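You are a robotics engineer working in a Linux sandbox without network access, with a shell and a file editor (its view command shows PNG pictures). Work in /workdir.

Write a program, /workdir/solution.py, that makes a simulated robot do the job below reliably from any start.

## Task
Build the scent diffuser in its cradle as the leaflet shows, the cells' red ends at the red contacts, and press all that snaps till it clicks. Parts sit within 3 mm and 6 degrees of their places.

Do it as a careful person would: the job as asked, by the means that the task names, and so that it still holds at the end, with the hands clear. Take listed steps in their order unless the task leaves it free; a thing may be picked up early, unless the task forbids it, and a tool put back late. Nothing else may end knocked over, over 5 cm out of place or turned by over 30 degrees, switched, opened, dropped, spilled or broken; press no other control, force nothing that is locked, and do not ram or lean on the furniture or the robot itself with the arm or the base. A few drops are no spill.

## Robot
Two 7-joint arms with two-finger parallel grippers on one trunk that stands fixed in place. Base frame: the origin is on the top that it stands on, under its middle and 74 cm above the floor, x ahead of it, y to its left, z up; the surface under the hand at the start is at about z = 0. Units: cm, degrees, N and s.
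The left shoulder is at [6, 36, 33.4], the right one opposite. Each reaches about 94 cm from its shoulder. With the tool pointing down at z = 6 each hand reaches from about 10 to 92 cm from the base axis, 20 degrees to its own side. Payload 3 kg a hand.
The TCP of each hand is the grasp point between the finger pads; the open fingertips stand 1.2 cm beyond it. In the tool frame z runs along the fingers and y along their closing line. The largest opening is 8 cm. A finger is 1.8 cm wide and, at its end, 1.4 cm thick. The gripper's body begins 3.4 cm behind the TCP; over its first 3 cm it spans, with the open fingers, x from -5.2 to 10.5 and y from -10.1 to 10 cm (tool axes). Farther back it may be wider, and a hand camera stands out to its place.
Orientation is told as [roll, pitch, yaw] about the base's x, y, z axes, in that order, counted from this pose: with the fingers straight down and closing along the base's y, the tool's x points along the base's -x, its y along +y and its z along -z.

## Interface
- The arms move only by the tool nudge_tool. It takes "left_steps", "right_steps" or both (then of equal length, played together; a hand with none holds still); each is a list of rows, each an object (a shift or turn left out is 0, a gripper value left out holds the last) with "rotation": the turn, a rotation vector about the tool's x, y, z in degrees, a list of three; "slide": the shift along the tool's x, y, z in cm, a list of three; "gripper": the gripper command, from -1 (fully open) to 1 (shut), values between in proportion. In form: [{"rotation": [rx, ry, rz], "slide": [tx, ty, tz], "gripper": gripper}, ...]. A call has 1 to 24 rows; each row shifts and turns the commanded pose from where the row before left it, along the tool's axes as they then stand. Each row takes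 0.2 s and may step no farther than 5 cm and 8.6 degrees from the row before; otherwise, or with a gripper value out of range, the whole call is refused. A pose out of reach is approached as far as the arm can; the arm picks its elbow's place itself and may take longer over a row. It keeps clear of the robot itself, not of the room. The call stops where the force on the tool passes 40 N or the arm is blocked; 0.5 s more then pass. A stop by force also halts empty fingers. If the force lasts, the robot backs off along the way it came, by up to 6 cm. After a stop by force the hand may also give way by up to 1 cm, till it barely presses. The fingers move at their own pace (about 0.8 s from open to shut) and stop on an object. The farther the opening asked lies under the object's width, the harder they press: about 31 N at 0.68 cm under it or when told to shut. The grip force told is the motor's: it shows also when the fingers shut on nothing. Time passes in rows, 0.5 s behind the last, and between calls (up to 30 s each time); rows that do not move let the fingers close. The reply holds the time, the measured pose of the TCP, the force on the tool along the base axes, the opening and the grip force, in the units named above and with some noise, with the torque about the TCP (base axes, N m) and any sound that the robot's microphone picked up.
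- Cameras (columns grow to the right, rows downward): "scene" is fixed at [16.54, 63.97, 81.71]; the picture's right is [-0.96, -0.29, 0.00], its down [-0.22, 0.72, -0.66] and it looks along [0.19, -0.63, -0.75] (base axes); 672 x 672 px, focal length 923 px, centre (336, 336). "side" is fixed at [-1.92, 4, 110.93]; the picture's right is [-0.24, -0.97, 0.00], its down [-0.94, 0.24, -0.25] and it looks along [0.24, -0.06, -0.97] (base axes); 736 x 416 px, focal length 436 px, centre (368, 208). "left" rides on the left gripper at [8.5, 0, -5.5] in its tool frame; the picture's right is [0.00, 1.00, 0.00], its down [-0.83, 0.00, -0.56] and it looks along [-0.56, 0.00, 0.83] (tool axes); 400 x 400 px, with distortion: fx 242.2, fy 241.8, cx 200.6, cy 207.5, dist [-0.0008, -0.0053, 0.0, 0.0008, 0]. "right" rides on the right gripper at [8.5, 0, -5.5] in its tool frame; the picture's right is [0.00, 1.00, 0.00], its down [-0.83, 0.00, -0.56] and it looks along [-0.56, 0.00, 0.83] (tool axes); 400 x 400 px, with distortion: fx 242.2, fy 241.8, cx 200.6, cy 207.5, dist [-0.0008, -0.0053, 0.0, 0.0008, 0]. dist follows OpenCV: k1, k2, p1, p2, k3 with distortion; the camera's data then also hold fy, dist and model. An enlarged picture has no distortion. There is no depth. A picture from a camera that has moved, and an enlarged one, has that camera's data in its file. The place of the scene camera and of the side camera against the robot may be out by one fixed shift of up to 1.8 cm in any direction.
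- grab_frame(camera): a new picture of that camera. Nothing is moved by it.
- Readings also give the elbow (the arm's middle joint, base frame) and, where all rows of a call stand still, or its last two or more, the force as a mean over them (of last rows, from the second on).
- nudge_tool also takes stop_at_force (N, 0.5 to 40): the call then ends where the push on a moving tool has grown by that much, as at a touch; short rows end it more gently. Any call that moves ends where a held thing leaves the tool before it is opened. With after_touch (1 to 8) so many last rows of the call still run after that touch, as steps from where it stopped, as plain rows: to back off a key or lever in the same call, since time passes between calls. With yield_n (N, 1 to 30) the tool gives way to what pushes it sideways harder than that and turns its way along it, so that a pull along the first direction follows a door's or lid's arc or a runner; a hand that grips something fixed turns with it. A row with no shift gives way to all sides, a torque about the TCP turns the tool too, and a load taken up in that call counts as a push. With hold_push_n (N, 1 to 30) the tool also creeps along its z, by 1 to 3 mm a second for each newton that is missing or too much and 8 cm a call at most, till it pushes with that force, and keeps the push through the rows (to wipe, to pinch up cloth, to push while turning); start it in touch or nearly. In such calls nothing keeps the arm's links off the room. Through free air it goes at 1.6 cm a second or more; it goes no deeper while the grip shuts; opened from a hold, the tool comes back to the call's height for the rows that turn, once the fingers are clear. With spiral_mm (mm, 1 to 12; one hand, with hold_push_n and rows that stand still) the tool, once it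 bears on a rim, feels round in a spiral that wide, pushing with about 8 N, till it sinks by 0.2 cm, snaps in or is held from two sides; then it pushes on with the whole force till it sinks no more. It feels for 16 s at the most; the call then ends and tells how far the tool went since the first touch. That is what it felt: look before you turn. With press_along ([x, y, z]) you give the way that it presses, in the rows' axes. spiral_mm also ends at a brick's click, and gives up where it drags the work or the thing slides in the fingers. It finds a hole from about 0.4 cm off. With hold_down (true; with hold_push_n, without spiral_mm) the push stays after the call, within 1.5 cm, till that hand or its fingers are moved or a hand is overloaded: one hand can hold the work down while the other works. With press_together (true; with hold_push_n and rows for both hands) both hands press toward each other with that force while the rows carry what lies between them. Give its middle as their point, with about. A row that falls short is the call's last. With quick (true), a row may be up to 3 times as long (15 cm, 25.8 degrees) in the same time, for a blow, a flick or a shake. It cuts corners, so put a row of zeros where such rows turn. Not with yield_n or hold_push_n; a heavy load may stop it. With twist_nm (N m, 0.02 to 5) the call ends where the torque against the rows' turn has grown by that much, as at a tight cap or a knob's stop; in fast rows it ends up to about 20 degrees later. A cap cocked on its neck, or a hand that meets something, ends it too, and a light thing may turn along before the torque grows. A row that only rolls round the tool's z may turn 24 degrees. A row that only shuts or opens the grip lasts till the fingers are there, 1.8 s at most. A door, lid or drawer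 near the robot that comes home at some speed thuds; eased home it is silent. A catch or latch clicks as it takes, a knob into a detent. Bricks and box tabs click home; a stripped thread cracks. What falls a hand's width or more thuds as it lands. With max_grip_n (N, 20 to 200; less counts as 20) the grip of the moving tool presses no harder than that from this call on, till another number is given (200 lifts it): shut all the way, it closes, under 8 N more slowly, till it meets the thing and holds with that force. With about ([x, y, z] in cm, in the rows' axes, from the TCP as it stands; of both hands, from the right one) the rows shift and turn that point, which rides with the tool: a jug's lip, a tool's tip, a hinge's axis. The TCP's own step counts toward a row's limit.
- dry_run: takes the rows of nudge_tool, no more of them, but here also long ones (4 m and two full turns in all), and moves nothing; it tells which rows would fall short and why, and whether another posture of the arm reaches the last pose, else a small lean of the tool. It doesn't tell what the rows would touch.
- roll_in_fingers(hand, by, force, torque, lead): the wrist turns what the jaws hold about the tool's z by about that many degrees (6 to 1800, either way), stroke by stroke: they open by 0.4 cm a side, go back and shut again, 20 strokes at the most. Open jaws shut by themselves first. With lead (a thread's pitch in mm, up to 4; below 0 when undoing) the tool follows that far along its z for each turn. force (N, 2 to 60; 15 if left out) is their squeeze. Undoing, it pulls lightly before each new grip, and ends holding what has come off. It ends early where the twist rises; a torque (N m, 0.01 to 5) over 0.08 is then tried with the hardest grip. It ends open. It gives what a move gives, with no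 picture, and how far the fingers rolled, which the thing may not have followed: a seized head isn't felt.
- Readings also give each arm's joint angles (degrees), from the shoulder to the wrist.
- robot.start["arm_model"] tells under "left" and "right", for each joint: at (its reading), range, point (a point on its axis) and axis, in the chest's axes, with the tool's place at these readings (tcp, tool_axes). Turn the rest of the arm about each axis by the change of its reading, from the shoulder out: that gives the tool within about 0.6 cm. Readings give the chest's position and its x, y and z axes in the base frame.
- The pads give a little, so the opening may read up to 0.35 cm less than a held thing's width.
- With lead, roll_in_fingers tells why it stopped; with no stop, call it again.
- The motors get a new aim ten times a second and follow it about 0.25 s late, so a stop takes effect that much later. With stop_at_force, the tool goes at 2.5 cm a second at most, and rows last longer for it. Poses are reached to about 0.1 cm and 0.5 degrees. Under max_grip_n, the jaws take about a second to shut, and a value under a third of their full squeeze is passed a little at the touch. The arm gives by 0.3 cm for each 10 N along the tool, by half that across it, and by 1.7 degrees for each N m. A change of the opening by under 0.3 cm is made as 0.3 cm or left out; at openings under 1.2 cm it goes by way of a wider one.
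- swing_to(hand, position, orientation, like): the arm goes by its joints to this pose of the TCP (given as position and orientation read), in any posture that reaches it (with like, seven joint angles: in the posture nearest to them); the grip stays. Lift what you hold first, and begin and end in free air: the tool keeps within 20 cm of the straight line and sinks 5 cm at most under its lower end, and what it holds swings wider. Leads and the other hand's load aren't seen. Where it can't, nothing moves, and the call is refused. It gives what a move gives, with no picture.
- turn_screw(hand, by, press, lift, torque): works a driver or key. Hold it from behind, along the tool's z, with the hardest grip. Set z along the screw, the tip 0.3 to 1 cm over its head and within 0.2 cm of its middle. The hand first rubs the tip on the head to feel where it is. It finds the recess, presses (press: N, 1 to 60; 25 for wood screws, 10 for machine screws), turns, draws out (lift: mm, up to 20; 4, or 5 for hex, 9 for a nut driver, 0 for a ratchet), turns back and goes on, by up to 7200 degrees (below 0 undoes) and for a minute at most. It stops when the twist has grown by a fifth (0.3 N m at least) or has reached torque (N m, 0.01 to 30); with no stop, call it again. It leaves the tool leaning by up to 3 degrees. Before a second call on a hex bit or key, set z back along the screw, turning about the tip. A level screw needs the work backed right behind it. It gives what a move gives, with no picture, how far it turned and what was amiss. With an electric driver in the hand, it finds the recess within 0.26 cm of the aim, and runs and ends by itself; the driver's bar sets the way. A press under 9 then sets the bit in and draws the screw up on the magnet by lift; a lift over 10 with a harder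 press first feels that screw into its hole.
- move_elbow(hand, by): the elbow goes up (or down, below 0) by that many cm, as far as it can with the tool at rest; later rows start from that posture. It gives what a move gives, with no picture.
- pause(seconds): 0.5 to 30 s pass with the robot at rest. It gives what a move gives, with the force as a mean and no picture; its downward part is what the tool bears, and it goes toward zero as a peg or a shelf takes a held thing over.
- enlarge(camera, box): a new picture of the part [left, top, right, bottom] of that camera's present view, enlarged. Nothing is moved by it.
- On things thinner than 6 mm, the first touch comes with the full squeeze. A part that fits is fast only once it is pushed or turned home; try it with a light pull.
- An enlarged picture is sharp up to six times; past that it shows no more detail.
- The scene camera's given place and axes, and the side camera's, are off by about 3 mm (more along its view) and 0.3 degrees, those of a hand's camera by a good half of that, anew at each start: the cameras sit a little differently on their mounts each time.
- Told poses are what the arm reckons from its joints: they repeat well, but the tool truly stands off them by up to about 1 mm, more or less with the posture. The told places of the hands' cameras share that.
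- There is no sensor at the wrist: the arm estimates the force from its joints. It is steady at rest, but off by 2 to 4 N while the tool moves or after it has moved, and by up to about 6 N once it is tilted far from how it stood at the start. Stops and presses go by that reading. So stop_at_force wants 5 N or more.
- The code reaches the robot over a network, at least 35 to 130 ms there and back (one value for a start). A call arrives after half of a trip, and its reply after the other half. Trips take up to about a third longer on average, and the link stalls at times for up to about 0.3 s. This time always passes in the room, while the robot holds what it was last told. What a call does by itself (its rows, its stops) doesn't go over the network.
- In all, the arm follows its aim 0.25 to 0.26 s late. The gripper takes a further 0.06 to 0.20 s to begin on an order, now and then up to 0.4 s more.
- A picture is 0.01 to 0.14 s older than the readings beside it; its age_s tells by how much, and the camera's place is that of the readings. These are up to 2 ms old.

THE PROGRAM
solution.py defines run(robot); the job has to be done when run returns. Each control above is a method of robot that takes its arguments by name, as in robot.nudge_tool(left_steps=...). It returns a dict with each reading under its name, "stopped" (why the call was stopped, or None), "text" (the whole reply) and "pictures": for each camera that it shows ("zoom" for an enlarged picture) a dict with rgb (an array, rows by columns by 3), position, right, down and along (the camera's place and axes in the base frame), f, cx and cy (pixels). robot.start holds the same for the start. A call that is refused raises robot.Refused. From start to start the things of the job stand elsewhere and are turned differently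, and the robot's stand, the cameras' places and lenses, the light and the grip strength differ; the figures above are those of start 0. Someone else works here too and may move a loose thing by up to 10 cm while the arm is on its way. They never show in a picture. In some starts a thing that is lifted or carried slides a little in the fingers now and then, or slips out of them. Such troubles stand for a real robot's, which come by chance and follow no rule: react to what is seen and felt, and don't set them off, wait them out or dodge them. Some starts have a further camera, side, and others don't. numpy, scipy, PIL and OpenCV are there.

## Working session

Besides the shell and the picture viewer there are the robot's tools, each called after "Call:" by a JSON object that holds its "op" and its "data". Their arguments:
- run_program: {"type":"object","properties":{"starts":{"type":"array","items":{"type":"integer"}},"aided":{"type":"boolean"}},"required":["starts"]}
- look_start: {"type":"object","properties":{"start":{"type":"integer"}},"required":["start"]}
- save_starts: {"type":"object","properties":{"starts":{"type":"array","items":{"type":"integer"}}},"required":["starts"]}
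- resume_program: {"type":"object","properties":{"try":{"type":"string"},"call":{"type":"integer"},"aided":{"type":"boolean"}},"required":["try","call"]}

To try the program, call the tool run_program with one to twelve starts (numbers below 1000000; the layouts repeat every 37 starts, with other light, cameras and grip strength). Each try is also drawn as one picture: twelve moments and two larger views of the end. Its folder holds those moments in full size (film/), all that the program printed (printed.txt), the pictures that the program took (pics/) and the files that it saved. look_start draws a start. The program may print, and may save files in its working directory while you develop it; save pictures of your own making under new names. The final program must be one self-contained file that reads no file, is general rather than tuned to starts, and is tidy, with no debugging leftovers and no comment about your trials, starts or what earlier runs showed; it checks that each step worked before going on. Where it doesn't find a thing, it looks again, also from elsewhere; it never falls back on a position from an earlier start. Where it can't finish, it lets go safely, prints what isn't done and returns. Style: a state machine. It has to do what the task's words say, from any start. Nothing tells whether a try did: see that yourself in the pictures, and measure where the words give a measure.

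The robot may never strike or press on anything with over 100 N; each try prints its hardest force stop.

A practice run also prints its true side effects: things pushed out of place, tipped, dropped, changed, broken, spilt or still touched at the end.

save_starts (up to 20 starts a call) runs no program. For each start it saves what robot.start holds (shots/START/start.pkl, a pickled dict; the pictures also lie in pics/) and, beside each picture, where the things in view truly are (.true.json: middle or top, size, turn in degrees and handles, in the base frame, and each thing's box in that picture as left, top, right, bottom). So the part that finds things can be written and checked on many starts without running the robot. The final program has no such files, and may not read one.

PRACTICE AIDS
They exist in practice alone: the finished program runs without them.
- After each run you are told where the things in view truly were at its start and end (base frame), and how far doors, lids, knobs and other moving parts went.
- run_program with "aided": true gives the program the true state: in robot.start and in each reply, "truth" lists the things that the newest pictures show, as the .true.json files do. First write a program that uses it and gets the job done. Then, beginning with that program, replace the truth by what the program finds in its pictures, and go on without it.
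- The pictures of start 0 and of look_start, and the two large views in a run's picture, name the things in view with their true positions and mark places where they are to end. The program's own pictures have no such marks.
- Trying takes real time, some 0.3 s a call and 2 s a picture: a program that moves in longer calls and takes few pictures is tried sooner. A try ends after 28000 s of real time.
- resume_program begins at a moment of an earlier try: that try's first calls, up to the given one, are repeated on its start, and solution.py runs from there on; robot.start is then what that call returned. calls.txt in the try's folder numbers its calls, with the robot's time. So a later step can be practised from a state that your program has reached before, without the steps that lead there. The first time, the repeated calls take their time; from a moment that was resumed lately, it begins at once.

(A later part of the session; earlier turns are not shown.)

```bash
cd /workdir && cat src/i_machine.py
```

```text
# ----------------------------------------------------------------------------
# The job as a state machine
# ----------------------------------------------------------------------------

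PARKING = (38, 65, 44)   # distance and outward bearing from the shoulder, height
ALOFT = (35, -10, 70)    # the same for an idle arm, while the other works within ELBOW_ROOM of its shoulder
ELBOW_ROOM = 32.0
SURVEYS = [              # rounds of views: distance from the shoulder, height, lean and outward bearings
    (38, 48, 16, (-50, -15, 20, 55)),
    (46, 38, 4, (-65, -35, -5, 25, 55)),
]
PATIENCE = 60            # for one step; a plan uses up 1 of it and a mishap 4
GOOD_FIT = 0.33          # the share of a shape's edges that has to show
LOWEST_WRIST = 14.0      # below this the forearm comes near the table
WRIGGLES = [np.array([x, y, z, *tilt, 0]) for x, y in itertools.product((-2.5, 0, 2.5), repeat=2) for z in (0.4, 2.5)
            for tilt in [(0, 0), (6, 0), (-6, 0), (0, 6), (0, -6)]]
CRADLE_GUESSES = [(0, 0), (0.7, 0), (-0.7, 0), (0, 0.7), (0, -0.7), (1.4, 0), (-1.4, 0)]   # its edges look alike
LONG_PARTS = (CHASSIS, COVER)


class Mishap(Exception):
    """Something did not go as expected."""


class NoWay(Mishap):
    """The arm can't work at this tool pose; nothing has changed on the table."""

    def __init__(self, pose, reason="no way to the place"):
        super().__init__(reason)
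        self.pose = pose


def expect(fact, otherwise):
    if not fact:
        raise Mishap(otherwise)


class Builder:
    """Each state is a method that does its part, checks it and returns the next state."""

    def __init__(self, robot):
        self.hands = [Hand(robot, side) for side in ("left", "right")]
        self.hand = None          # the hand at work
        self.bench = Bench()
        self.todo = list(LEAFLET)
        self.silent = []          # parts that sit in their seats, but were not heard to click
        self.step = LEAFLET[0]    # the next of the leaflet, or the trial of the sleeve
        self.patience = PATIENCE
        self.presses = 0
        self.pickup = None
        self.held = None          # the pose of the part in the tool frame
        self.destination = None
        self.seat = None          # where the last look showed the seat
        self.lost = None          # the part as it last left the fingers
        self.early = None         # a part that is moved before its turn
        self.astray = None        # a part that a close look did not find at its place

    def planner(self):
        return Planner(self.bench, self.hands, self.step, self.early)

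    def forget_shunned(self):
        for hand in self.hands:
            hand.shunned.clear()

    # Moving about

    @staticmethod
    def parking(hand, place=PARKING):
        distance, bearing, height = place
        return hand.pose_at(distance, bearing * hand.outward, height)

    def idle_hand(self):
        return next(hand for hand in self.hands if hand is not self.hand)

    def put_to_work(self, hand):
        if self.hand not in (None, hand):
            self.park()
        self.hand = hand

    def park(self):
        """Takes the hand at work out of the way, with its arm in an easy posture."""
        hand, place = self.hand, self.parking(self.hand)
        while not self.take_a_way([place]) and hand.pose[2, 3] < FREE_AIR:
            self.work_up_to(hand.pose[2, 3] + 5)
        for arm in (hand, self.idle_hand()):
            arm.unwind(self.parking(arm))
        expect(apart(hand.pose, place)[0] < 3, "the arm finds no way back")

    def boxes(self):
        boxes = hand_boxes(self.hand.opening)
        if self.held is None:
            return boxes
        load = carry(self.held, self.step.kind.shape.skin)
        return np.array([*boxes, (load.min(0), load.max(0))])

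    def swing(self):
        """How far the held part may swing down, if it is held by its end."""
        middle = carry(self.hand.pose @ self.held, self.step.kind.shape.skin).mean(0)
        return 4 * max(0, np.linalg.norm((middle - self.hand.pose[:3, 3])[:2]) - 2)

    def clear_above(self, pose, margin):
        """The lowest pose, from this one up, that has the margin round the hand; else the one with most room."""
        near, poses = self.bench.surroundings([pose[:3, 3]]), [raised(pose, height) for height in range(12)]
        return max(poses, key=lambda pose: min(near.gap(self.boxes(), pose), margin))

    def take_a_way(self, goals, then=()):
        """Goes to the first of the goals that has a clear way, and from which the arm could go on through then."""
        hand, idle, floor = self.hand, self.idle_hand(), 8.5 if self.held is None else CARRYING_HEIGHT + self.swing()
        if any(idle.round_shoulder(pose)[0] < ELBOW_ROOM for pose in then):
            idle.unwind(self.parking(idle, ALOFT))
        hand.move_elbow(30)
        for goal in goals:
            for legs in itertools.islice(ways(self.bench, hand, goal, self.boxes(), floor), 0, 30, 5):
                if hand.can_follow([hand.pose, *sum(legs, []), *then]):
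                    for leg in legs:
                        went = hand.follow(leg, 4.0 if self.held is None else 3.0)
                        expect(went or self.held is None or self.holding(), "the part is gone from the fingers")
                        expect(went, "the hand was stopped on its way")
                    if (apart(hand.pose, goal) < (1.0, 4.0)).all():
                        return True
                    break
        return False

    def travel(self, goals, work):
        """Goes to one of the goals, to work from there at the pose; a barred way may be open from the parking place."""
        for last_try in (False, True):
            parked = apart(self.hand.pose, self.parking(self.hand))[0] < 3
            if self.take_a_way(goals, work):
                return
            if apart(self.hand.pose, self.parking(self.hand))[0] > 3:
                self.park()
            if parked or last_try:
                raise NoWay(work[-1])

    def work_up_to(self, height):
        """Gains height by short steps toward free air, each clear and one that a cramped arm can make."""
        hand, boxes = self.hand, self.boxes()
        for attempt in range(16):
            if hand.pose[2, 3] > height - 0.5:
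                return
            start, near = hand.pose, self.bench.surroundings([hand.pose[:3, 3]])
            free = hand.pose_at(48, hand.round_shoulder(start)[1], 45)[:3, 3]
            margin = min(0.5, near.gap(boxes, start)) - 0.05
            steps = sorted((shifted(start, step) for step in WRIGGLES),
                           key=lambda pose: np.linalg.norm(pose[:3, 3] - free) + 10 * hand.strain(pose))
            clear = (pose for pose in steps if near.gap(boxes, pose) > margin and hand.can_follow([pose]))
            hand.follow([next(clear, start)], 1.0, stop_at_force=10)
            if apart(hand.pose, start)[0] < 0.5:
                hand.move_elbow(8 * (-1) ** attempt)
        raise Mishap("the arm is stuck")

    def lift(self, by, pace=1.5):
        height = self.hand.pose[2, 3] + by
        self.hand.reach(raised(self.hand.pose, by), pace, within=0.3)
        self.work_up_to(height)

    def let_go(self, opening):
        self.hand.open_to(opening)
        if self.held is not None:
            self.lost, self.held = Thing(self.step.kind, self.hand.pose @ self.held), None
        self.lift(4.0)
        self.hand.open_to(WIDE_OPEN)

    def way_in(self, height):
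        """The pose this high over the grip: straight above it, or back along the fingers where that eases the arm."""
        tool, boxes = self.pickup.tool(), hand_boxes(self.pickup.opening())
        near, slant = self.bench.surroundings([tool[:3, 3]], self.pickup.thing), tool[:3, 2] / tool[2, 2]
        eases = self.hand.strain(raised(tool, 5)) > max(0.7, self.hand.strain(shifted(tool, 5 * slant)) + 0.04)
        margin = min(0.5, near.gap(boxes, tool)) - 0.05
        clear = eases and all(near.gap(boxes, shifted(tool, back * slant)) > margin for back in range(1, 7))
        return shifted(tool, height * (slant if clear else UP))

    def tool_over_seat(self, height):
        return raised(self.seat @ inverse(self.held), height)

    def above_seat(self):
        """How far the held part still has to go."""
        return (self.hand.pose @ self.held)[2, 3] - self.seat[2, 3]

    # Looking

    def held_shapes(self):
        """The shapes that the held part may have."""
        if self.step.kind is FILTER:
            return [squashed_filter_shape(self.hand.opening, bulge) for bulge in (1.0, 1.04, 1.08, 1.12, 1.16)]
        return [self.step.kind.shape]

    def blockers(self, tool):
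        """What hides things from the camera of the hand at work, at this tool pose."""
        load = [] if self.held is None else [(self.held_shapes()[-1], tool @ self.held)]
        return [(hand_shape(self.hand.opening), tool), *load]

    def holding(self):
        if self.held is None or self.hand.dropped:
            return False
        return self.hand.opening > (self.step.kind.squashed or self.pickup.grip.width) - 0.6

    def look_at_held(self):
        """Finds the part in the fingers, also where it has slid or spun; tells whether it shows."""
        expect(self.holding(), "the part is gone from the fingers")
        hand, shapes, pose = self.hand, self.held_shapes(), self.hand.pose @ self.held
        pictures = hand.photograph(carry(pose, shapes[-1].skin), 1.0)
        spin = 1.5 if self.step.kind.period else 0.01
        firm = spread((0.1, 0.06, 0.04), (0.5, 0.7, spin), hand.pose[:3, :3])
        loose = spread((0.4, 0.06, 0.4), (0.7, 8, spin), hand.pose[:3, :3])
        fit = best_fit((best_fit(fit_shape(shape, raised(pose, -sag), cov, pictures, [hand.body()]) for shape in shapes)
                        for sag, cov in [(0, firm), (0, loose), (0.8, loose), (1.6, loose)]), lead=0.05)
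        if self.step.kind.period == 72:
            spun = (fit_shape(shapes[0], fit.pose @ flat(yaw=by), spread([0.05] * 3, (0.3, 0.3, 2)), pictures,
                              [hand.body()]) for by in range(-33, 36, 6))
            fit = best_fit([fit, *spun], lead=0.03)
        if fit.support > GOOD_FIT:
            self.held = inverse(hand.pose) @ fit.pose
        return fit.support > GOOD_FIT

    def holds_well(self):
        return self.look_at_held() and (apart(self.held @ self.pickup.grip.pose, np.eye(4)) < (0.6, 10)).all()

    def look_at(self, thing):
        """Finds a loose thing exactly."""
        hand, bench = self.hand, self.bench
        blockers = self.blockers(hand.pose) + [other.body() for other in bench.placed() + bench.loose
                                               if other is not thing]
        props = props_under(thing, bench.fixtures)
        pictures = hand.photograph(np.vstack([other.points() for other in [thing, *props]]), 1.2)
        fitter = fit_propped if props else fit_resting
        fit = best_fit((fitter(thing.kind, thing.pose, doubt, pictures, blockers) for doubt in (0.25, 0.7)), lead=0.05)
        if thing.kind.tumbles:
            fit = whichever_way_up(thing.kind, fit, pictures, blockers)
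        for prop in props:
            prop.pose = fit_resting(prop.kind, prop.pose, 0.2, pictures, [*blockers, (thing.kind.shape, fit.pose)]).pose
        if fit.support < GOOD_FIT:
            self.astray = thing
            hand.shunned.append(raised(self.pickup.tool(), 1))
            raise Mishap(f"the {thing.kind.name} is not where it was")
        forward = -UP if lies(fit.pose) else thing.pose[:3, 0]
        thing.pose = min(fit.pose @ thing.kind.twins, key=lambda pose: angle_between(pose[:3, 0], forward))

    def look_at_work(self, doubt):
        """Finds the work round the seat, and from it the seat."""
        hand, bench, assembly = self.hand, self.bench, self.bench.assembly()
        size = np.abs(self.step.kind.shape.skin).max() + 3.5
        points = assembly.skin[np.linalg.norm(assembly.skin - self.step.seat, axis=1) < size]
        pictures = hand.photograph(carry(bench.work, points), 0.2 + 2 * doubt, 3 if size > 10 else 2)
        cov, blockers = spread((doubt, doubt, 0.06), (0.12, 0.12, 3 * doubt)), self.blockers(hand.pose)
        guesses = [bench.work @ flat(*shift) for shift in CRADLE_GUESSES] if self.step.kind is CHASSIS else [bench.work]
        fit = best_fit((fit_shape(assembly, guess, cov, pictures, blockers) for guess in guesses), lead=0.03)
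        if fit.support < GOOD_FIT:
            raise NoWay(self.tool_over_seat(0), "the work doesn't show")
        bench.work = flat(*fit.pose[:2, 3], CRADLE_FLOOR, heading(fit.pose[:3, 0]))
        self.seat = frame(carry(fit.pose, self.step.seat), bench.work[:3, :3]) @ self.destination.pose

    def look_at_seat(self):
        """The pose of the part that was let go over its seat."""
        hand, kind = self.hand, self.step.kind
        pictures = hand.photograph(carry(self.seat, kind.shape.skin), 0.9)
        blockers = [hand.body(), (self.bench.assembly(), self.bench.work)]
        guesses = seat_guesses(self.seat, kind)
        fit = best_fit((fit_shape(kind.shape, *guess, pictures, blockers) for guess in guesses), lead=0.08)
        expect(fit.support > GOOD_FIT, "the part is not on its seat")
        return fit.pose

    def look_round(self, place):
        """Pictures of the place from the three sides that are easiest to reach."""
        views = [(hand, yaw, frame(place + 9 * UP, tool_axes(yaw, lean)))
                 for hand in self.hands for yaw in range(0, 360, 60) for lean in (0, 22)]
        views.sort(key=lambda view: effort(view[0], view[2]) + (view[0] is not self.pickup.hand))
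        pictures = {}
        for hand, yaw, view in views[:10]:
            if yaw not in pictures and len(pictures) < 3:
                self.put_to_work(hand)
                view = self.clear_above(view, 1.5)
                with suppress(NoWay):
                    self.travel([view], [view])
                    pictures[yaw] = hand.quarters()
        return sum(pictures.values(), [])

    def looks_beside(self, over):
        """A long part hides its seat: poses to the side of it, those first that show the work well and lie near."""
        def cost(tool):
            view = Picture(self.hand.lens, tool @ self.hand.mount, None)
            points = visible_edges(self.bench.assembly(), self.bench.work, view.eye, self.blockers(tool))[0]
            shown = view.shows(view.project(points)[0], 10).sum()
            return 100 / (1 + shown) + apart(tool, over)[0] / 15 + self.hand.strain(tool)

        beside = [over @ flat(0, side * by, -1) for side in SIDES for by in (7.5, 10, 13)]
        return sorted((self.clear_above(pose, 1.0) for pose in beside), key=cost)

    # The states: finding and fetching a part

    def prepare(self):
        for hand in self.hands:
            calibrated = hand.calibrate()
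            hand.rise(38 - hand.pose[2, 3], 4.0)
            place = hand.round_shoulder(hand.pose)
< truncated lines 297-339 >
...one."""
        bench, kinds = self.bench, [step.kind for step in self.todo]
        if self.patience > PATIENCE / 2 and not any(thing.perched for thing in bench.loose):
            for thing in bench.loose:
                before = kinds.index(thing.kind)
                if before and apart(thing.pose, bench.work)[0] < 25:
                    step = self.todo[before]
                    now, later = (Planner(bench.after(self.todo[:done]), self.hands, step) for done in (0, before))
                    if not later.can_take(thing) and now.can_take(thing):
                        return step, thing
        return None

    def in_the_way(self, due):
        """A later step and its part, if that leaves no way to take the part that is due; else none."""
        bench, kinds = self.bench, [step.kind for step in self.todo]
        if not any(map(Planner(bench, self.hands, due).can_take, bench.all_of(due.kind))):
            for thing, other in itertools.product(bench.all_of(due.kind), bench.loose):
                if other is not thing and np.linalg.norm(other.middle() - thing.middle()) < 15:
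                    step = self.todo[kinds.index(other.kind)]
                    if (Planner(bench.without(other), self.hands, due).can_take(thing)
                            and Planner(bench, self.hands, step).can_take(other)):
                        return step, other
        return None

    def plan(self):
        if not self.todo:
            return self.finish
        bench, kind = self.bench, self.todo[0].kind
        self.patience -= 1
        expect(self.patience >= 0, "this step has taken too many tries")
        due = TRIAL if kind is SLEEVE and bench.sleeve_needs_trial() else self.todo[0]
        self.step, self.early = self.soon_shut_in() or self.in_the_way(due) or (due, None)
        expect(bench.all_of(self.step.kind), f"the {self.step.kind.name} doesn't show")
        pickup = self.planner().best_pickup(self.hand)
        if pickup is None:
            self.forget_shunned()
            raise Mishap("no way to take the part")
        self.pickup = pickup
        return self.approach

    def approach(self):
        """Hovers over the part and finds it exactly."""
        self.put_to_work(self.pickup.hand)
        thing, planned = self.pickup.thing, self.pickup.tool()
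        hover = self.way_in(thing.points()[:, 2].max() + FINGERTIP + 3 - planned[2, 3])
        self.travel([self.clear_above(hover, 0.8)], [planned])
        if self.hand.wrist_height(planned) < LOWEST_WRIST:
            self.park()
            raise NoWay(planned)
        if not thing.perched:
            self.look_at(thing)
        return self.grasp if (apart(planned, self.pickup.tool()) < (0.7, 8.0)).all() else self.plan

    def grasp(self):
        hand, pickup, kind = self.hand, self.pickup, self.step.kind
        thing, tool = pickup.thing, pickup.tool()
        above = self.way_in(thing.points()[:, 2].max() + 2.0 - lowest_corners(hand_boxes(0), tool).min())
        hand.open_to(pickup.opening())
        there = hand.reach(above, 0.5, 0.05, stop_at_force=12)
        if there:
            hand.follow([tool], 0.4, stop_at_force=8)
            there = apart(hand.pose, tool)[0] < 0.3 and hand.reach(tool, 1.0)
        if not there:
            self.let_go(pickup.opening())
            raise NoWay(tool, "the fingers didn't get round the part")
        hand.open_to(0, max_grip_n=kind.grip_force)
        hand.rest(1.0 if kind.squashed else 0.5)
        hand.clicked = hand.dropped = False
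        self.held = inverse(hand.pose) @ raised(tool, -pickup.nudge.lift) @ inverse(pickup.grip.pose)
        self.bench.loose = [other for other in self.bench.loose if other is not thing]
        if not (self.holding() and hand.opening < pickup.grip.width + 0.4):
            self.let_go(max(hand.opening, pickup.grip.width) + FINGER_PLAY)
            raise Mishap("the fingers didn't get the part")
        self.seat, self.presses = None, 0
        self.lift(2.0 + thing.perched * self.step.depth, 1.0)
        return self.carry

    def spare_place(self):
        staging = self.planner().staging(self.hand, self.pickup.grip, self.hand.pose[:3, 3])
        return cheapest([staging], Destination(0, self.pickup.origin()))

    def carry(self):
        """Takes the part over its seat; where this grip won't do for that, to a place on the table."""
        hand, step = self.hand, self.step
        self.destination = Destination()
        if self.holds_well():
            self.destination = self.planner().destination(hand, self.pickup.grip, hand.pose[:3, 3])
        if not np.isfinite(self.destination.cost):
            self.destination = self.spare_place()
        if not self.destination.seat:
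            return self.set_down
        self.seat = self.bench.seat(step) @ self.destination.pose
        over = self.tool_over_seat(step.depth + 2.0)
        goals = self.looks_beside(over) if step.kind in LONG_PARTS else [over]
        self.travel(goals, [over, self.tool_over_seat(step.let_go)])
        return self.try_on if step is TRIAL else self.align

    def set_down(self):
        """Stands the part on the table, to take it anew."""
        hand, kind, place, self.seat = self.hand, self.step.kind, self.destination.pose, None
        self.travel([raised(place @ inverse(self.held), 2.5)], [place @ inverse(self.held)])
        seen = self.look_at_held()
        if seen:
            there = hand.reach(raised(place @ inverse(self.held), 0.5), 0.4, 0.05, stop_at_force=10)
            expect(there, "the hand didn't get to the place")
        hand.follow([raised(place @ inverse(self.held), -0.15)], 0.15, stop_at_force=6)
        self.bench.loose.append(Thing(kind, levelled(kind, place) if kind.tumbles else place))
        self.let_go(self.pickup.grip.width + 2)
        return self.plan if seen else self.survey

    # The states: putting it in

    def resting_height(self, aside):
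        """How high over its seat the held cap stays under a light push, this far to the side of it."""
        hand = self.hand
        over, down = (self.tool_over_seat(height) @ flat(y=aside) for height in (self.step.depth + 0.3, -0.3))
        expect(hand.reach(over), "the hand didn't get over the sleeve")
        hand.follow([down], 0.05, stop_at_force=5)
        hand.push(4)
        height = self.above_seat()
        hand.rise(self.step.depth + 0.3 - height, 0.5)
        return height

    def try_on(self):
        """Feels whether the cap meets a catch in the sleeve's upper end; the rim serves as the gauge."""
        bench, sleeve = self.bench, self.bench.all_of(SLEEVE)[0]
        expect(self.holds_well(), "the part has slid in the fingers")
        self.look_at(sleeve)
        self.seat = frame(carry(sleeve.pose, TRIAL.seat), self.seat[:3, :3])
        rim = max(self.resting_height(side * 0.6) for side in SIDES)
        middle = min(self.resting_height(0) for _ in range(2))
        rim_again = max(self.resting_height(side * 0.6) for side in SIDES)
        expect(abs(rim_again - rim) < 0.06, "the part has slid in the fingers")
        height = middle - (rim + rim_again) / 2 + PLUG_LENGTH
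        expect(abs(height - CATCH_HEIGHT / 2) < 0.16, "the cap doesn't go into the sleeve")
        bench.note_trial(height)
        self.hand.rise(2.0)
        return self.put_back

    def put_back(self):
        self.destination = self.spare_place() if self.pickup.thing.perched else Destination(0, self.pickup.origin())
        return self.set_down()

    def align(self):
        hand, step = self.hand, self.step
        expect(self.holds_well(), "the part has slid in the fingers")
        self.look_at_work(0.25 if step.kind is CHASSIS else 0.12)
        if step.kind in LONG_PARTS:
            expect(hand.follow([self.tool_over_seat(self.above_seat())], 2.0), "the hand was stopped over the work")
        there = hand.reach(self.tool_over_seat(step.depth + 0.4), 0.4, stop_at_force=10)
        expect(there, "the hand didn't get over the seat")
        expect(self.holds_well(), "the part has slid in the fingers")
        if step.kind not in LONG_PARTS:
            self.look_at_work(0.05)
        expect(hand.reach(self.tool_over_seat(step.depth + 0.25)), "the hand didn't get over the seat")
        return self.insert

    def lower_to_touch(self):
        """With a straight wrist the arm chatters on the stiff cover, so then the elbow goes aside for the push."""
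        hand, home = self.hand, self.tool_over_seat(-0.15)
        hand.follow([home], 0.15, stop_at_force=8)
        if self.step.kind is COVER and hand.wrist_is_straight() and not hand.clicked:
            hand.rise(0.4, 0.2)
            hand.move_elbow(-3)
            hand.follow([home], 0.1, stop_at_force=8)

    def insert(self):
        """Lowers the part into its seat, feels for the way where it catches, and pushes it home."""
        hand, step = self.hand, self.step
        if step.kind is FILTER or step.let_go:
            hand.follow([self.tool_over_seat(step.let_go)], 0.15, stop_at_force=8)
        else:
            self.lower_to_touch()
            expect(hand.clicked or self.holding(), "the part is gone from the fingers")
            for force, options in [(8, {}), (12, {"spiral_mm": 2}), (18 if step.snaps else 12, {})]:
                if not hand.clicked and self.above_seat() > step.proud:
                    hand.push(force, **options)
            expect(hand.clicked or self.above_seat() < step.proud, "the part doesn't go in")
            for force in step.pushes:
                if not hand.clicked:
                    hand.push(force)
        self.let_go(self.pickup.grip.width + FINGER_PLAY)
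        return self.press if step.snaps and not hand.clicked else self.check

    def press(self):
        """Presses the part with the fingertips, harder and harder, till it clicks."""
        hand, step = self.hand, self.step
        top = step.kind.height if step.kind is not COVER else COVER_TOP
        axes = (self.seat @ self.pickup.grip.pose)[:3, :3]
        tip = np.array([np.clip(-10 * axes[2, 0], -1, 1), 0, FINGERTIP])   # leaning fingers bear on their lower edge
        touch = frame(self.seat[:3, 3] + (top + step.let_go / 2) * UP, axes) @ frame(-tip)
        self.presses += 1
        hand.open_to(step.straddle)
        expect(hand.reach(raised(touch, 2.0)), "the hand didn't get over the part")
        hand.follow([touch], 0.3, stop_at_force=8)
        for force in (10, 18, 24, 30) if step.snaps else (10,):
            if not hand.clicked:
                hand.push(force)
        self.let_go(step.straddle)
        return self.check

    def look_for(self):
        """A part that has left the fingers and isn't on the table may lie on the work: looks there from three sides."""
        bench, lost, self.lost = self.bench, self.lost, None
        others = bench.placed() + bench.fixtures + [thing for thing in bench.loose if thing.kind is not lost.kind]
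        poses = list(perches(lost, others))
        poses += [] if self.seat is None else [pose for pose, _ in seat_guesses(self.seat, lost.kind)]
        if not poses:
            return self.plan
        pictures = self.look_round(np.median(poses, axis=0)[:3, 3])
        expect(pictures, "no way to look at the work")
        fit = fit_perched(lost.kind, poses, pictures, others)
        if fit.support < GOOD_FIT:
            return self.plan
        self.lost = Thing(lost.kind, fit.pose, perched=True)
        bench.loose = [thing for thing in bench.loose if thing.kind is not lost.kind or thing.rating > SURE_RATING]
        if self.presses < 2 and self.step is not TRIAL and self.seat is not None and self.lost.is_near(self.seat):
            over = raised(self.seat @ self.pickup.grip.pose, self.step.depth + 4)
            self.put_to_work(self.pickup.hand)
            with suppress(NoWay):
                self.travel([over], [over])
                return self.check
        bench.loose.append(self.lost)
        return self.plan

    def check(self):
        """A click tells that the part is home. Without one it is looked at, and pressed again or put in anew."""
        hand, step, bench = self.hand, self.step, self.bench
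        if not hand.clicked:
            pose = self.look_at_seat()
            proud = (carry(pose, step.kind.shape.skin) - carry(self.seat, step.kind.shape.skin))[:, 2]
            seated = proud.mean() < 0.35 and proud.max() < 0.5 and angle_between(pose[:3, 2], UP) < 6
            if (step.snaps or not seated) and self.presses < 2:
                return self.press
            expect(seated, "the part doesn't sit right")
            self.silent += [step.kind.name] * step.snaps
        bench.built.append(Thing(step.kind, flat(*step.seat) @ self.destination.pose))
        self.todo.pop(0)
        self.patience, self.lost = PATIENCE, None
        self.forget_shunned()
        return self.plan

    # The states: mishaps and the end

    def after(self, mishap):
        """The state that deals with the mishap."""
        self.patience -= 1 if isinstance(mishap, NoWay) else 4
        if self.patience < 0:
            return self.give_up
        if isinstance(mishap, NoWay):
            self.hand.shunned.append(mishap.pose)
            return self.plan if self.held is None else self.carry
        return self.survey if self.hand is None else self.recover

    def recover(self):
        hand = self.hand
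        hand.rest()
        if self.holding():
            hand.follow([self.clear_above(hand.pose, 1.5)], 1.0)
            if self.step is not TRIAL:
                return self.carry
            self.put_back()
        else:
            self.let_go(hand.opening if self.held is None else max(hand.opening, self.pickup.grip.width) + FINGER_PLAY)
        return self.search if self.astray else self.survey

    def give_up(self):
        """Puts down what the hand holds: on a free place, else straight below."""
        with suppress(Exception):
            if self.holding():
                self.destination = self.spare_place()
                self.set_down()
        with suppress(Exception):
            if self.held is not None:
                self.hand.follow([raised(self.hand.pose, -(self.hand.pose @ self.held)[2, 3])], 0.3, stop_at_force=6)
                self.let_go(self.pickup.grip.width + FINGER_PLAY)
        return self.finish

    def finish(self):
        with suppress(Exception):
            if self.hand:
                self.park()
        if self.silent:
            print("Pressed hard, but not heard to click: " + ", ".join(self.silent))
        left = ", ".join(step.kind.name for step in self.todo)
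        print(f"Not done: {left}" if left else "The diffuser is built.")


def run(robot):
    builder = Builder(robot)
    state = builder.prepare
    while state:
        try:
            state = state()
        except Exception as mishap:
            print(f"{builder.step.kind.name}, {state.__name__}: {mishap}")
            state = builder.after(mishap)
```

```bash
cd /workdir && sed -n 292,342p src/i_machine.py; cat src/f_finding.py
```

```text
    def prepare(self):
        for hand in self.hands:
            calibrated = hand.calibrate()
            hand.rise(38 - hand.pose[2, 3], 4.0)
            place = hand.round_shoulder(hand.pose)
            place[[0, 2]] = PARKING[0], PARKING[2]
            hand.follow([hand.pose_at(*place)])
            if not calibrated:
                hand.calibrate()
        self.hands[1].swing_high(self.parking(self.hands[1]))
        return self.survey

    def search(self):
        """Looks closely round the place where a part was expected, and then over the whole table."""
        bench, astray, self.astray = self.bench, self.astray, None
        place = astray.pose[:3, 3]
        finder = Finder(self.look_round(place + 7 * UP), Grid(flat(*(place[:2] - 15)), (30, 30), 0.25))
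        others = [thing for thing in bench.placed() + bench.fixtures + bench.loose if thing is not astray]
        near = [thing for thing in finder.find([astray.kind], others) if thing.rating > SURE_RATING]
        bench.missed += [] if near else [astray]
        return self.survey(near)

    def survey(self, seen=()):
        """Looks over the whole table for all that was not just seen, again from elsewhere where a part doesn't show."""
        bench, pictures = self.bench, []
        if self.hand:
            self.park()
        self.hand = None
        kinds = [step.kind for step in self.todo] + ([CRADLE, RACK] if bench.work is None else [])
        known = [] if bench.work is None else bench.placed() + bench.fixtures
        wanted = list((Counter(kinds) - Counter(thing.kind for thing in seen)).elements())
        for distance, height, lean, bearings in SURVEYS:
            for hand in self.hands:
                for bearing in bearings:
                    hand.swing_high(hand.pose_at(distance, bearing * hand.outward, height, 0, 0, lean, 0))
                    pictures += hand.quarters()
                hand.swing_high(self.parking(hand))
            finder = Finder(pictures, Grid(flat(-10, -105), (95, 195), 0.25), bench.first_room)
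            found = [*seen, *finder.find(wanted, [*known, *seen], bench.loose, bench.missed)]
            if sum(thing.rating > SURE_RATING for thing in found) == len(kinds):
                break
        bench.note(found, Room(finder, known + found, self.hands))
        expect(bench.work is not None, "the cradle doesn't show")
        sure = [thing.kind for thing in found if thing.rating > SURE_RATING]
        return self.look_for if self.lost and sure.count(self.lost.kind) < kinds.count(self.lost.kind) else self.plan

    def soon_shut_in(self):
        """A later step and its part, if the growing work would leave no way to take that; else none."""
        bench, kinds = self.bench, [step.kind for step in self.todo]
        if self.patience > PATIENCE / 2 and not any(thing.perched for thing in bench.loose):
            for thing in bench.loose:

# ----------------------------------------------------------------------------
# Finding things by colour and outline
# ----------------------------------------------------------------------------

ANY = (-9, 9)
COLOURS = {  # ranges of log brightness, blueness and greenness, counted from the table's
    "table": ((-9, 0.6), (-0.27, 0.45), (-0.13, 0.13)),
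    "neutral": (ANY, (-0.9, -0.27), (-0.15, 0.15)),
    "dark": ((-9, 0.3), (-0.9, -0.27), (-0.15, 0.15)),
    "grey": ((-0.3, 0.8), (-0.9, -0.3), (-0.15, 0.15)),
    "hazy": ((-0.2, 0.6), (-0.45, -0.11), (-0.15, 0.15)),
    "pale": ((0.25, 9), (-1.0, -0.3), (-0.15, 0.15)),
    "white": ((0.55, 9), (-1.0, -0.3), (-0.15, 0.15)),
    "not white": ((-9, 0.4), ANY, ANY),
    "orange": (ANY, (-9, -1.0), (-0.22, 0.22)),
    "red": (ANY, (-9, -0.85), (-9, -0.22)),
    "lime": (ANY, (-9, -0.75), (0.28, 9)),
    "green": (ANY, (-0.75, -0.05), (0.2, 9)),
    "teal": (ANY, (-0.05, 0.7), (0.17, 9)),
}
BITS = {name: 1 << k for k, name in enumerate(["seen", *COLOURS])}
FAINT_RATING, SURE_RATING = 0.03, 0.12   # of a thing that is found


def colour_bits(picture):
    """For each pixel the colours that it may be; none where the hand is in the way."""
    red, green, blue = np.log(picture.soft + 6).transpose(2, 0, 1)
    tone = np.dstack([(red + green + blue) / 3, blue - red, green - (red + blue) / 2])
    bluish = (np.abs(tone[..., 1] - 0.74) < 0.41) & (np.abs(tone[..., 2]) < 0.15)
    tone -= np.median(tone[bluish], axis=0) if bluish.mean() > 0.02 else (np.median(tone[..., 0]) - 0.8, 0.55, 0.02)
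    bits = np.full(bluish.shape, BITS["seen"], np.uint16)
    for name, ranges in COLOURS.items():
        low, high = np.transpose(ranges)
        bits[cv2.inRange(tone, low.astype(float), high.astype(float)) > 0] |= BITS[name]
    coarse = np.dstack(np.meshgrid(*(np.linspace(0, size - 1, 80) for size in picture.size)))
    hand = hidden_by([picture.hand], picture.on_plane(coarse, 0).reshape(-1, 3), picture.eye, 0.15)
    bits[cv2.resize(hand.reshape(80, 80).astype(np.float32), tuple(picture.size)) > 0] = 0
    return bits


class Grid:
    """Square cells over the table; the pose is that of the first cell."""

    def __init__(self, pose, extent, cell):
        self.pose, self.cell = pose, cell
        self.size = tuple(int(length / cell) + 1 for length in extent)

    def lay(self, image, picture, z):
        """The picture's image as it falls on the cells at this height."""
        lens = np.array([[picture.f, 0, picture.centre[0]], [0, picture.f, picture.centre[1]], [0, 0, 1]])
        cells = np.c_[self.pose[:3, :2] * self.cell, self.pose[:3, 3] + z * UP - picture.eye]
        return cv2.warpPerspective(image, lens @ picture.pose[:3, :3].T @ cells, self.size,
                                   flags=cv2.INTER_NEAREST | cv2.WARP_INVERSE_MAP)

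    def places(self, rows, columns, z=0.0):
        return carry(self.pose, np.stack(np.broadcast_arrays(columns * self.cell, rows * self.cell, z), -1))

    def all_places(self):
        return self.places(*np.indices(self.size[::-1]))

    def cells_under(self, places):
        """The rows and columns of the nearest cells."""
        cells = np.round(carry(inverse(self.pose), places)[:, :2] / self.cell).astype(int)
        columns, rows = cells.clip(0, np.subtract(self.size, 1)).T
        return rows, columns

    def values_at(self, values, places):
        """What the cells hold under these places; 0 outside the grid."""
        cells = carry(inverse(self.pose), places)[..., 1::-1] / self.cell
        return ndimage.map_coordinates(values, np.moveaxis(cells, -1, 0), float, order=1)


def disc(radius):
    return cv2.getStructuringElement(cv2.MORPH_ELLIPSE, (2 * int(round(radius)) + 1,) * 2)


def outline(points):
    return cv2.convexHull(np.round(np.asarray(points)[:, :2] * 16).astype(np.int32))


class Finder:
    """Looks for things in a set of pictures; less so where the room is known to hold something large."""

    def __init__(self, pictures, grid, room=None):
        self.pictures, self.grid, self.shares = pictures, grid, {}
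        self.open = room.grid.values_at(room.open, grid.all_places()) if room else np.ones(grid.size[::-1])
        self.bits = [colour_bits(picture) for picture in pictures]

    def share(self, colour, z):
        """For each cell the share of its views that show the colour, and whether it is seen at all."""
        key = colour, round(z * 4) / 4
        if key not in self.shares:
            hits, seen = np.zeros((2, *self.grid.size[::-1]), np.float32)
            for picture, bits in zip(self.pictures, self.bits):
                laid = self.grid.lay(bits, picture, key[1])
                hits += (laid & BITS[colour]) > 0
                seen += laid > 0
            self.shares[key] = hits / np.maximum(seen, 1), np.minimum(seen, 1)
        return self.shares[key]

    @staticmethod
    def mean_under(mask, layer):
        values, seen = (cv2.filter2D(image, -1, mask / np.float32(mask.sum()), borderType=cv2.BORDER_CONSTANT)
                        for image in layer)
        return np.clip(values / np.maximum(seen, 0.6), 0, 1)

    def likeness(self, kind, pose):
        """For each cell how well the colours there suit the kind, lying as in the pose."""
        cell, points = self.grid.cell, carry(pose, kind.shape.skin)
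        half = int(np.abs(points[:, :2]).max() / cell) + 6
        foot = cv2.fillConvexPoly(np.zeros((2 * half + 1,) * 2, np.uint8), outline(points / cell + half), 1, shift=4)
        inside, ring = cv2.erode(foot, disc(1)), cv2.dilate(foot, disc(4)) - cv2.dilate(foot, disc(1))
        own, (table, seen) = self.share(kind.colour, points[:, 2].mean()), self.share("table", 0)
        if kind is SLEEVE and not lies(pose):   # only its upper rim shows well
            inside, own = foot - cv2.erode(foot, disc(2)), self.share(kind.colour, kind.height)
        score = self.mean_under(inside, own) * (1 - 0.7 * self.mean_under(ring, own))
        score *= 0.2 + 0.8 * self.mean_under(ring, (np.minimum(2.5 * table, 1), seen)) ** 2
        for colour, group in itertools.groupby(kind.side_marks if lies(pose) else kind.marks, lambda mark: mark[0]):
            patches = np.zeros_like(foot)
            for _, middle, radius in group:
                x, y, z = carry(pose, middle)
                cv2.circle(patches, (round(x / cell) + half, round(y / cell) + half), round(radius / cell), 1, -1)
            score *= 0.25 + 0.75 * self.mean_under(patches, self.share(colour, z))
        return score

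    def guesses(self, kind, count):
        """The likeliest poses of the kind, with their scores."""
        found = []
        for rest in kind.rests[:1] if kind.tumbles else kind.rests:
            period = (360 if kind.side_marks else 180) if lies(rest) else kind.period
            size = np.abs(carry(rest, kind.shape.skin)[:, :2]).max()
            yaws = np.arange(0, period, np.clip(35 / size, 4, 15)) if period > 72 else [0]
            best, turns = np.zeros((2, *self.grid.size[::-1]), np.float32)
            for yaw in yaws:
                score = self.likeness(kind, flat(yaw=yaw) @ rest)
                turns[score > best] = yaw
                best = np.maximum(best, score)
            best *= 0.4 + 0.6 * self.open
            for _ in range(count):
                row, column = np.unravel_index(best.argmax(), best.shape)
                place = self.grid.places(row, column)
                found.append((float(best[row, column]), flat(*place, turns[row, column]) @ rest))
                cv2.circle(best, (int(column), int(row)), int(max(0.7 * size, 1.2) / self.grid.cell), 0, -1)
        return sorted(found, key=lambda guess: -guess[0])

    def nearest_pictures(self, points):
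        showing = [picture for picture in self.pictures if picture.shows(picture.project(points)[0]).mean() > 0.15]
        return sorted(showing, key=lambda picture: np.linalg.norm(picture.eye - points.mean(0)))[:5]

    def examine(self, kind, score, pose, propped=False):
        pictures = self.nearest_pictures(carry(pose, kind.shape.skin))
        fit = fit_propped(kind, raised(pose, 0.4), 0.3, pictures) if propped else fit_resting(kind, pose, 0.3, pictures)
        return Thing(kind, fit.pose if propped else levelled(kind, fit.pose), score * fit.support)

    def find(self, kinds, known=(), earlier=(), missed=()):
        """One thing for each entry of the list, as far as they show; no two in one place.

        The places of earlier things are looked at too; a place counts less where a close look has missed the thing.
        """
        candidates = []
        for kind in dict.fromkeys(kinds):
            guesses = self.guesses(kind, kinds.count(kind) + 5)
            least = max(0.04, 0.3 * guesses[kinds.count(kind) - 1][0])
            guesses += [(0.4, thing.pose) for thing in earlier if thing.kind is kind]
            candidates += [self.examine(kind, score, pose) for score, pose in guesses if score > least]
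        candidates = [thing for thing in candidates
                      if thing.rating > (FAINT_RATING if self.grid.values_at(self.open, thing.points()).mean() > 0.7
                                         else SURE_RATING)]
        for thing, miss in itertools.product(candidates, missed):
            if thing.kind is miss.kind and lies(thing.pose) == lies(miss.pose) and overlap(thing, miss) > 0.3:
                thing.rating *= 0.4
        wanted, found = list(kinds), []
        for thing in sorted(candidates, key=lambda thing: -thing.rating):
            rivals = [other for other in [*known, *found] if not (may_touch(thing, other) or may_touch(other, thing))]
            if thing.kind in wanted and all(overlap(thing, other) < 0.3 for other in rivals):
                wanted.remove(thing.kind)
                found.append(thing)
        return [self.examine(thing.kind, 1, thing.pose, True) if props_under(thing, [*known, *found]) else thing
                for thing in found]


def levelled(kind, pose):
    """The nearest pose in which the thing lies flat on the table."""
    rest = max((*kind.rests, END_OVER_END), key=lambda rest: rest[2, :3] @ pose[2, :3])
    return flat(*(pose @ inverse(rest))[:2, 3], 0, heading((pose @ inverse(rest))[:3, 0])) @ rest


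def fit_resting(kind, pose, doubt, pictures, blockers=()):
    pose = levelled(kind, pose)
    shape, spin, variants = kind.shape, 15 * doubt, [np.eye(4)]
    if kind is BUNDLE and lies(pose):
        shape = toppled_bundle_shape()
        variants = [end @ flat(z=along) for end in (np.eye(4), END_OVER_END) for along in (0, -0.8, 0.8, -1.6, 1.6)]
    elif lies(pose):
        middle, turns = flat(z=kind.height / 2), sorted(range(-80, 81, 20), key=abs)
        variants = [middle @ frame(axes=turn((by, 0, 0))) @ inverse(middle) for by in turns]
    elif kind.period == 72:
        spin, variants = 7, [flat(yaw=by) for by in (0, 18, 36, -18)]
    elif kind.period == 0:
        spin = 0.01
    cov = spread((doubt, doubt, 0.06), (0.15, 0.15, spin))
    return best_fit(fit_shape(shape, pose @ variant, cov, pictures, blockers) for variant in variants)


def whichever_way_up(kind, fit, pictures, blockers):
    """The fit of a small part, or a clearly better one in any of its rests at the same place."""
    floor = carry(fit.pose, kind.shape.skin)[:, 2].min()
    perched = floor > 0.25
    place = *carry(fit.pose, kind.height / 2 * UP)[:2], floor * perched
    cov = spread((0.3, 0.3, 0.3), (8, 8, 8)) if perched else spread((0.3, 0.3, 0.06), (2.5, 2.5, 8))
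    poses = [flat(*place, yaw) @ rest for rest in kind.rests for yaw in range(0, 360, 20 if lies(rest) else 360)]
    other = max((fit_shape(kind.shape, pose, cov, pictures, blockers) for pose in poses), key=Fit.evidence)
    other.pose = other.pose if perched else levelled(kind, other.pose)
    return other if other.evidence() > fit.evidence() + 4 else fit


def fit_propped(kind, pose, doubt, pictures, blockers=()):
    """Fits a thing that is round about its x and lies on something."""
    cov = spread([doubt] * 3, (0.01, 20 * doubt, 15 * doubt), pose[:3, :3])
    return fit_shape(kind.shape, pose, cov, pictures, blockers)


def seat_guesses(seat, kind):
    """Poses, with their spreads, of a part in its seat, proud of it, or with one side or end on its rim."""
    guesses = [((0, 0, 0), 0.08, 1.5), ((0, 0, 0.4), 0.1, 5)]
    guesses += [((*polar(0.4, side), 0.4, *polar(11, side - 90)), 0.2, 4) for side in range(0, 360, 60)]
    guesses += [((*(0.6 * side * seat[:2, 0]), 0.4), 0.2, 3) for side in SIDES]
    return [(shifted(seat, step), spread((doubt, doubt, 0.2), (tilt, tilt, 1.5 if kind.period else 0.01)))
            for step, doubt, tilt in guesses]


def height_map(things, grid):
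    points, heights = np.vstack([thing.points() for thing in things]), np.zeros(grid.size[::-1])
    np.maximum.at(heights, grid.cells_under(points), points[:, 2])
    return ndimage.grey_closing(heights, 5)


def perches(lost, things):
    """Poses in which a part that left the fingers like this may have come to rest on the things."""
    kind, grid = lost.kind, Grid(flat(*(lost.pose[:2, 3] - 20)), (40, 40), 0.2)
    heights = height_map(things, grid)
    yaws = heading(lost.pose[:3, 0]) + np.array((0, -15, 15, -30, 30) if kind.period else (0,))
    for x, y, yaw in itertools.product(*(lost.pose[:2, 3:] + np.arange(-7, 7.1, 0.5)), yaws):
        foot = carry(flat(x, y, 0, yaw), kind.shape.skin)[:, :2]
        under = np.c_[foot, heights[grid.cells_under(np.c_[foot, 0 * foot[:, 0]])]]
        if under[:, 2].max() > 0.1:
            faces = ConvexHull(np.vstack([under, under * (1, 1, 0) - UP])).equations
            faces = faces[faces[:, 2] > 0.7]
            levels = -(faces[:, :2] @ (x, y) + faces[:, 3]) / faces[:, 2]
            for normal, level in zip(faces[levels.argsort()[:1], :3], np.sort(levels)):
                yield frame((x, y, level), Rotation.align_vectors(normal, UP)[0].as_matrix()) @ flat(yaw=yaw)


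def fit_perched(kind, poses, pictures, others):
    """The best fit near any of the poses, by its edges and its colour, that isn't one of the other things."""
    blockers = [other.body() for other in others]
    taken = np.array([other.middle() for other in others if other.kind.tumbles or other.kind is kind] + [-9 * UP])
    masks = [((colour_bits(picture) & BITS[kind.colour]) > 0).astype(np.float32) for picture in pictures]
    skin = kind.shape.skin[::len(kind.shape.skin) // 60 + 1]

    def coloured(poses):
        pixels = [picture.project([carry(pose, skin) for pose in poses])[0] for picture in pictures]
        shown = [picture.shows(at) for picture, at in zip(pictures, pixels)]
        hits = [picture.sample(at, mask) for picture, at, mask in zip(pictures, pixels, masks)]
        return np.multiply(hits, shown).sum((0, 2)) / (1 + np.sum(shown, (0, 2)))

    poses, spin, fits = [poses[k] for k in np.argsort(-coloured(poses))[:60]], 7 if kind.period else 0.01, []
    for doubts in [((0.25, 0.25, 0.3), (6, 6, spin)), ((0.5, 0.5, 0.6), (8, 3, spin))]:
        fits += [fit_shape(kind.shape, pose, spread(*doubts, pose[:3, :3]), pictures, blockers) for pose in poses]
        for fit in fits:
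            fit.support *= np.linalg.norm(taken - Thing(kind, fit.pose).middle(), axis=1).min() > 0.8
        ranks = np.argsort(-(0.3 + coloured([fit.pose for fit in fits])) * [fit.support for fit in fits])
        poses = [fits[k].pose for k in ranks[:12]]
    return whichever_way_up(kind, fits[ranks[0]], pictures, blockers) if kind.tumbles else fits[ranks[0]]


def overlap(a, b):
    """The share of the smaller footprint that lies in the other."""
    hulls = [cv2.convexHull(thing.points()[:, :2].astype(np.float32)) for thing in (a, b)]
    return cv2.intersectConvexConvex(*hulls)[0] / min(map(cv2.contourArea, hulls))


def may_touch(thing, other):
    """A cell may lie on its rack, and a small part under the bulge of the sleeve."""
    return (thing.kind is CELL and other.kind is RACK) or (thing.kind.tumbles and other.kind is SLEEVE)


def props_under(thing, others):
    return [other for other in others if thing.kind is CELL and other.kind is RACK and overlap(thing, other) > 0.01]
```

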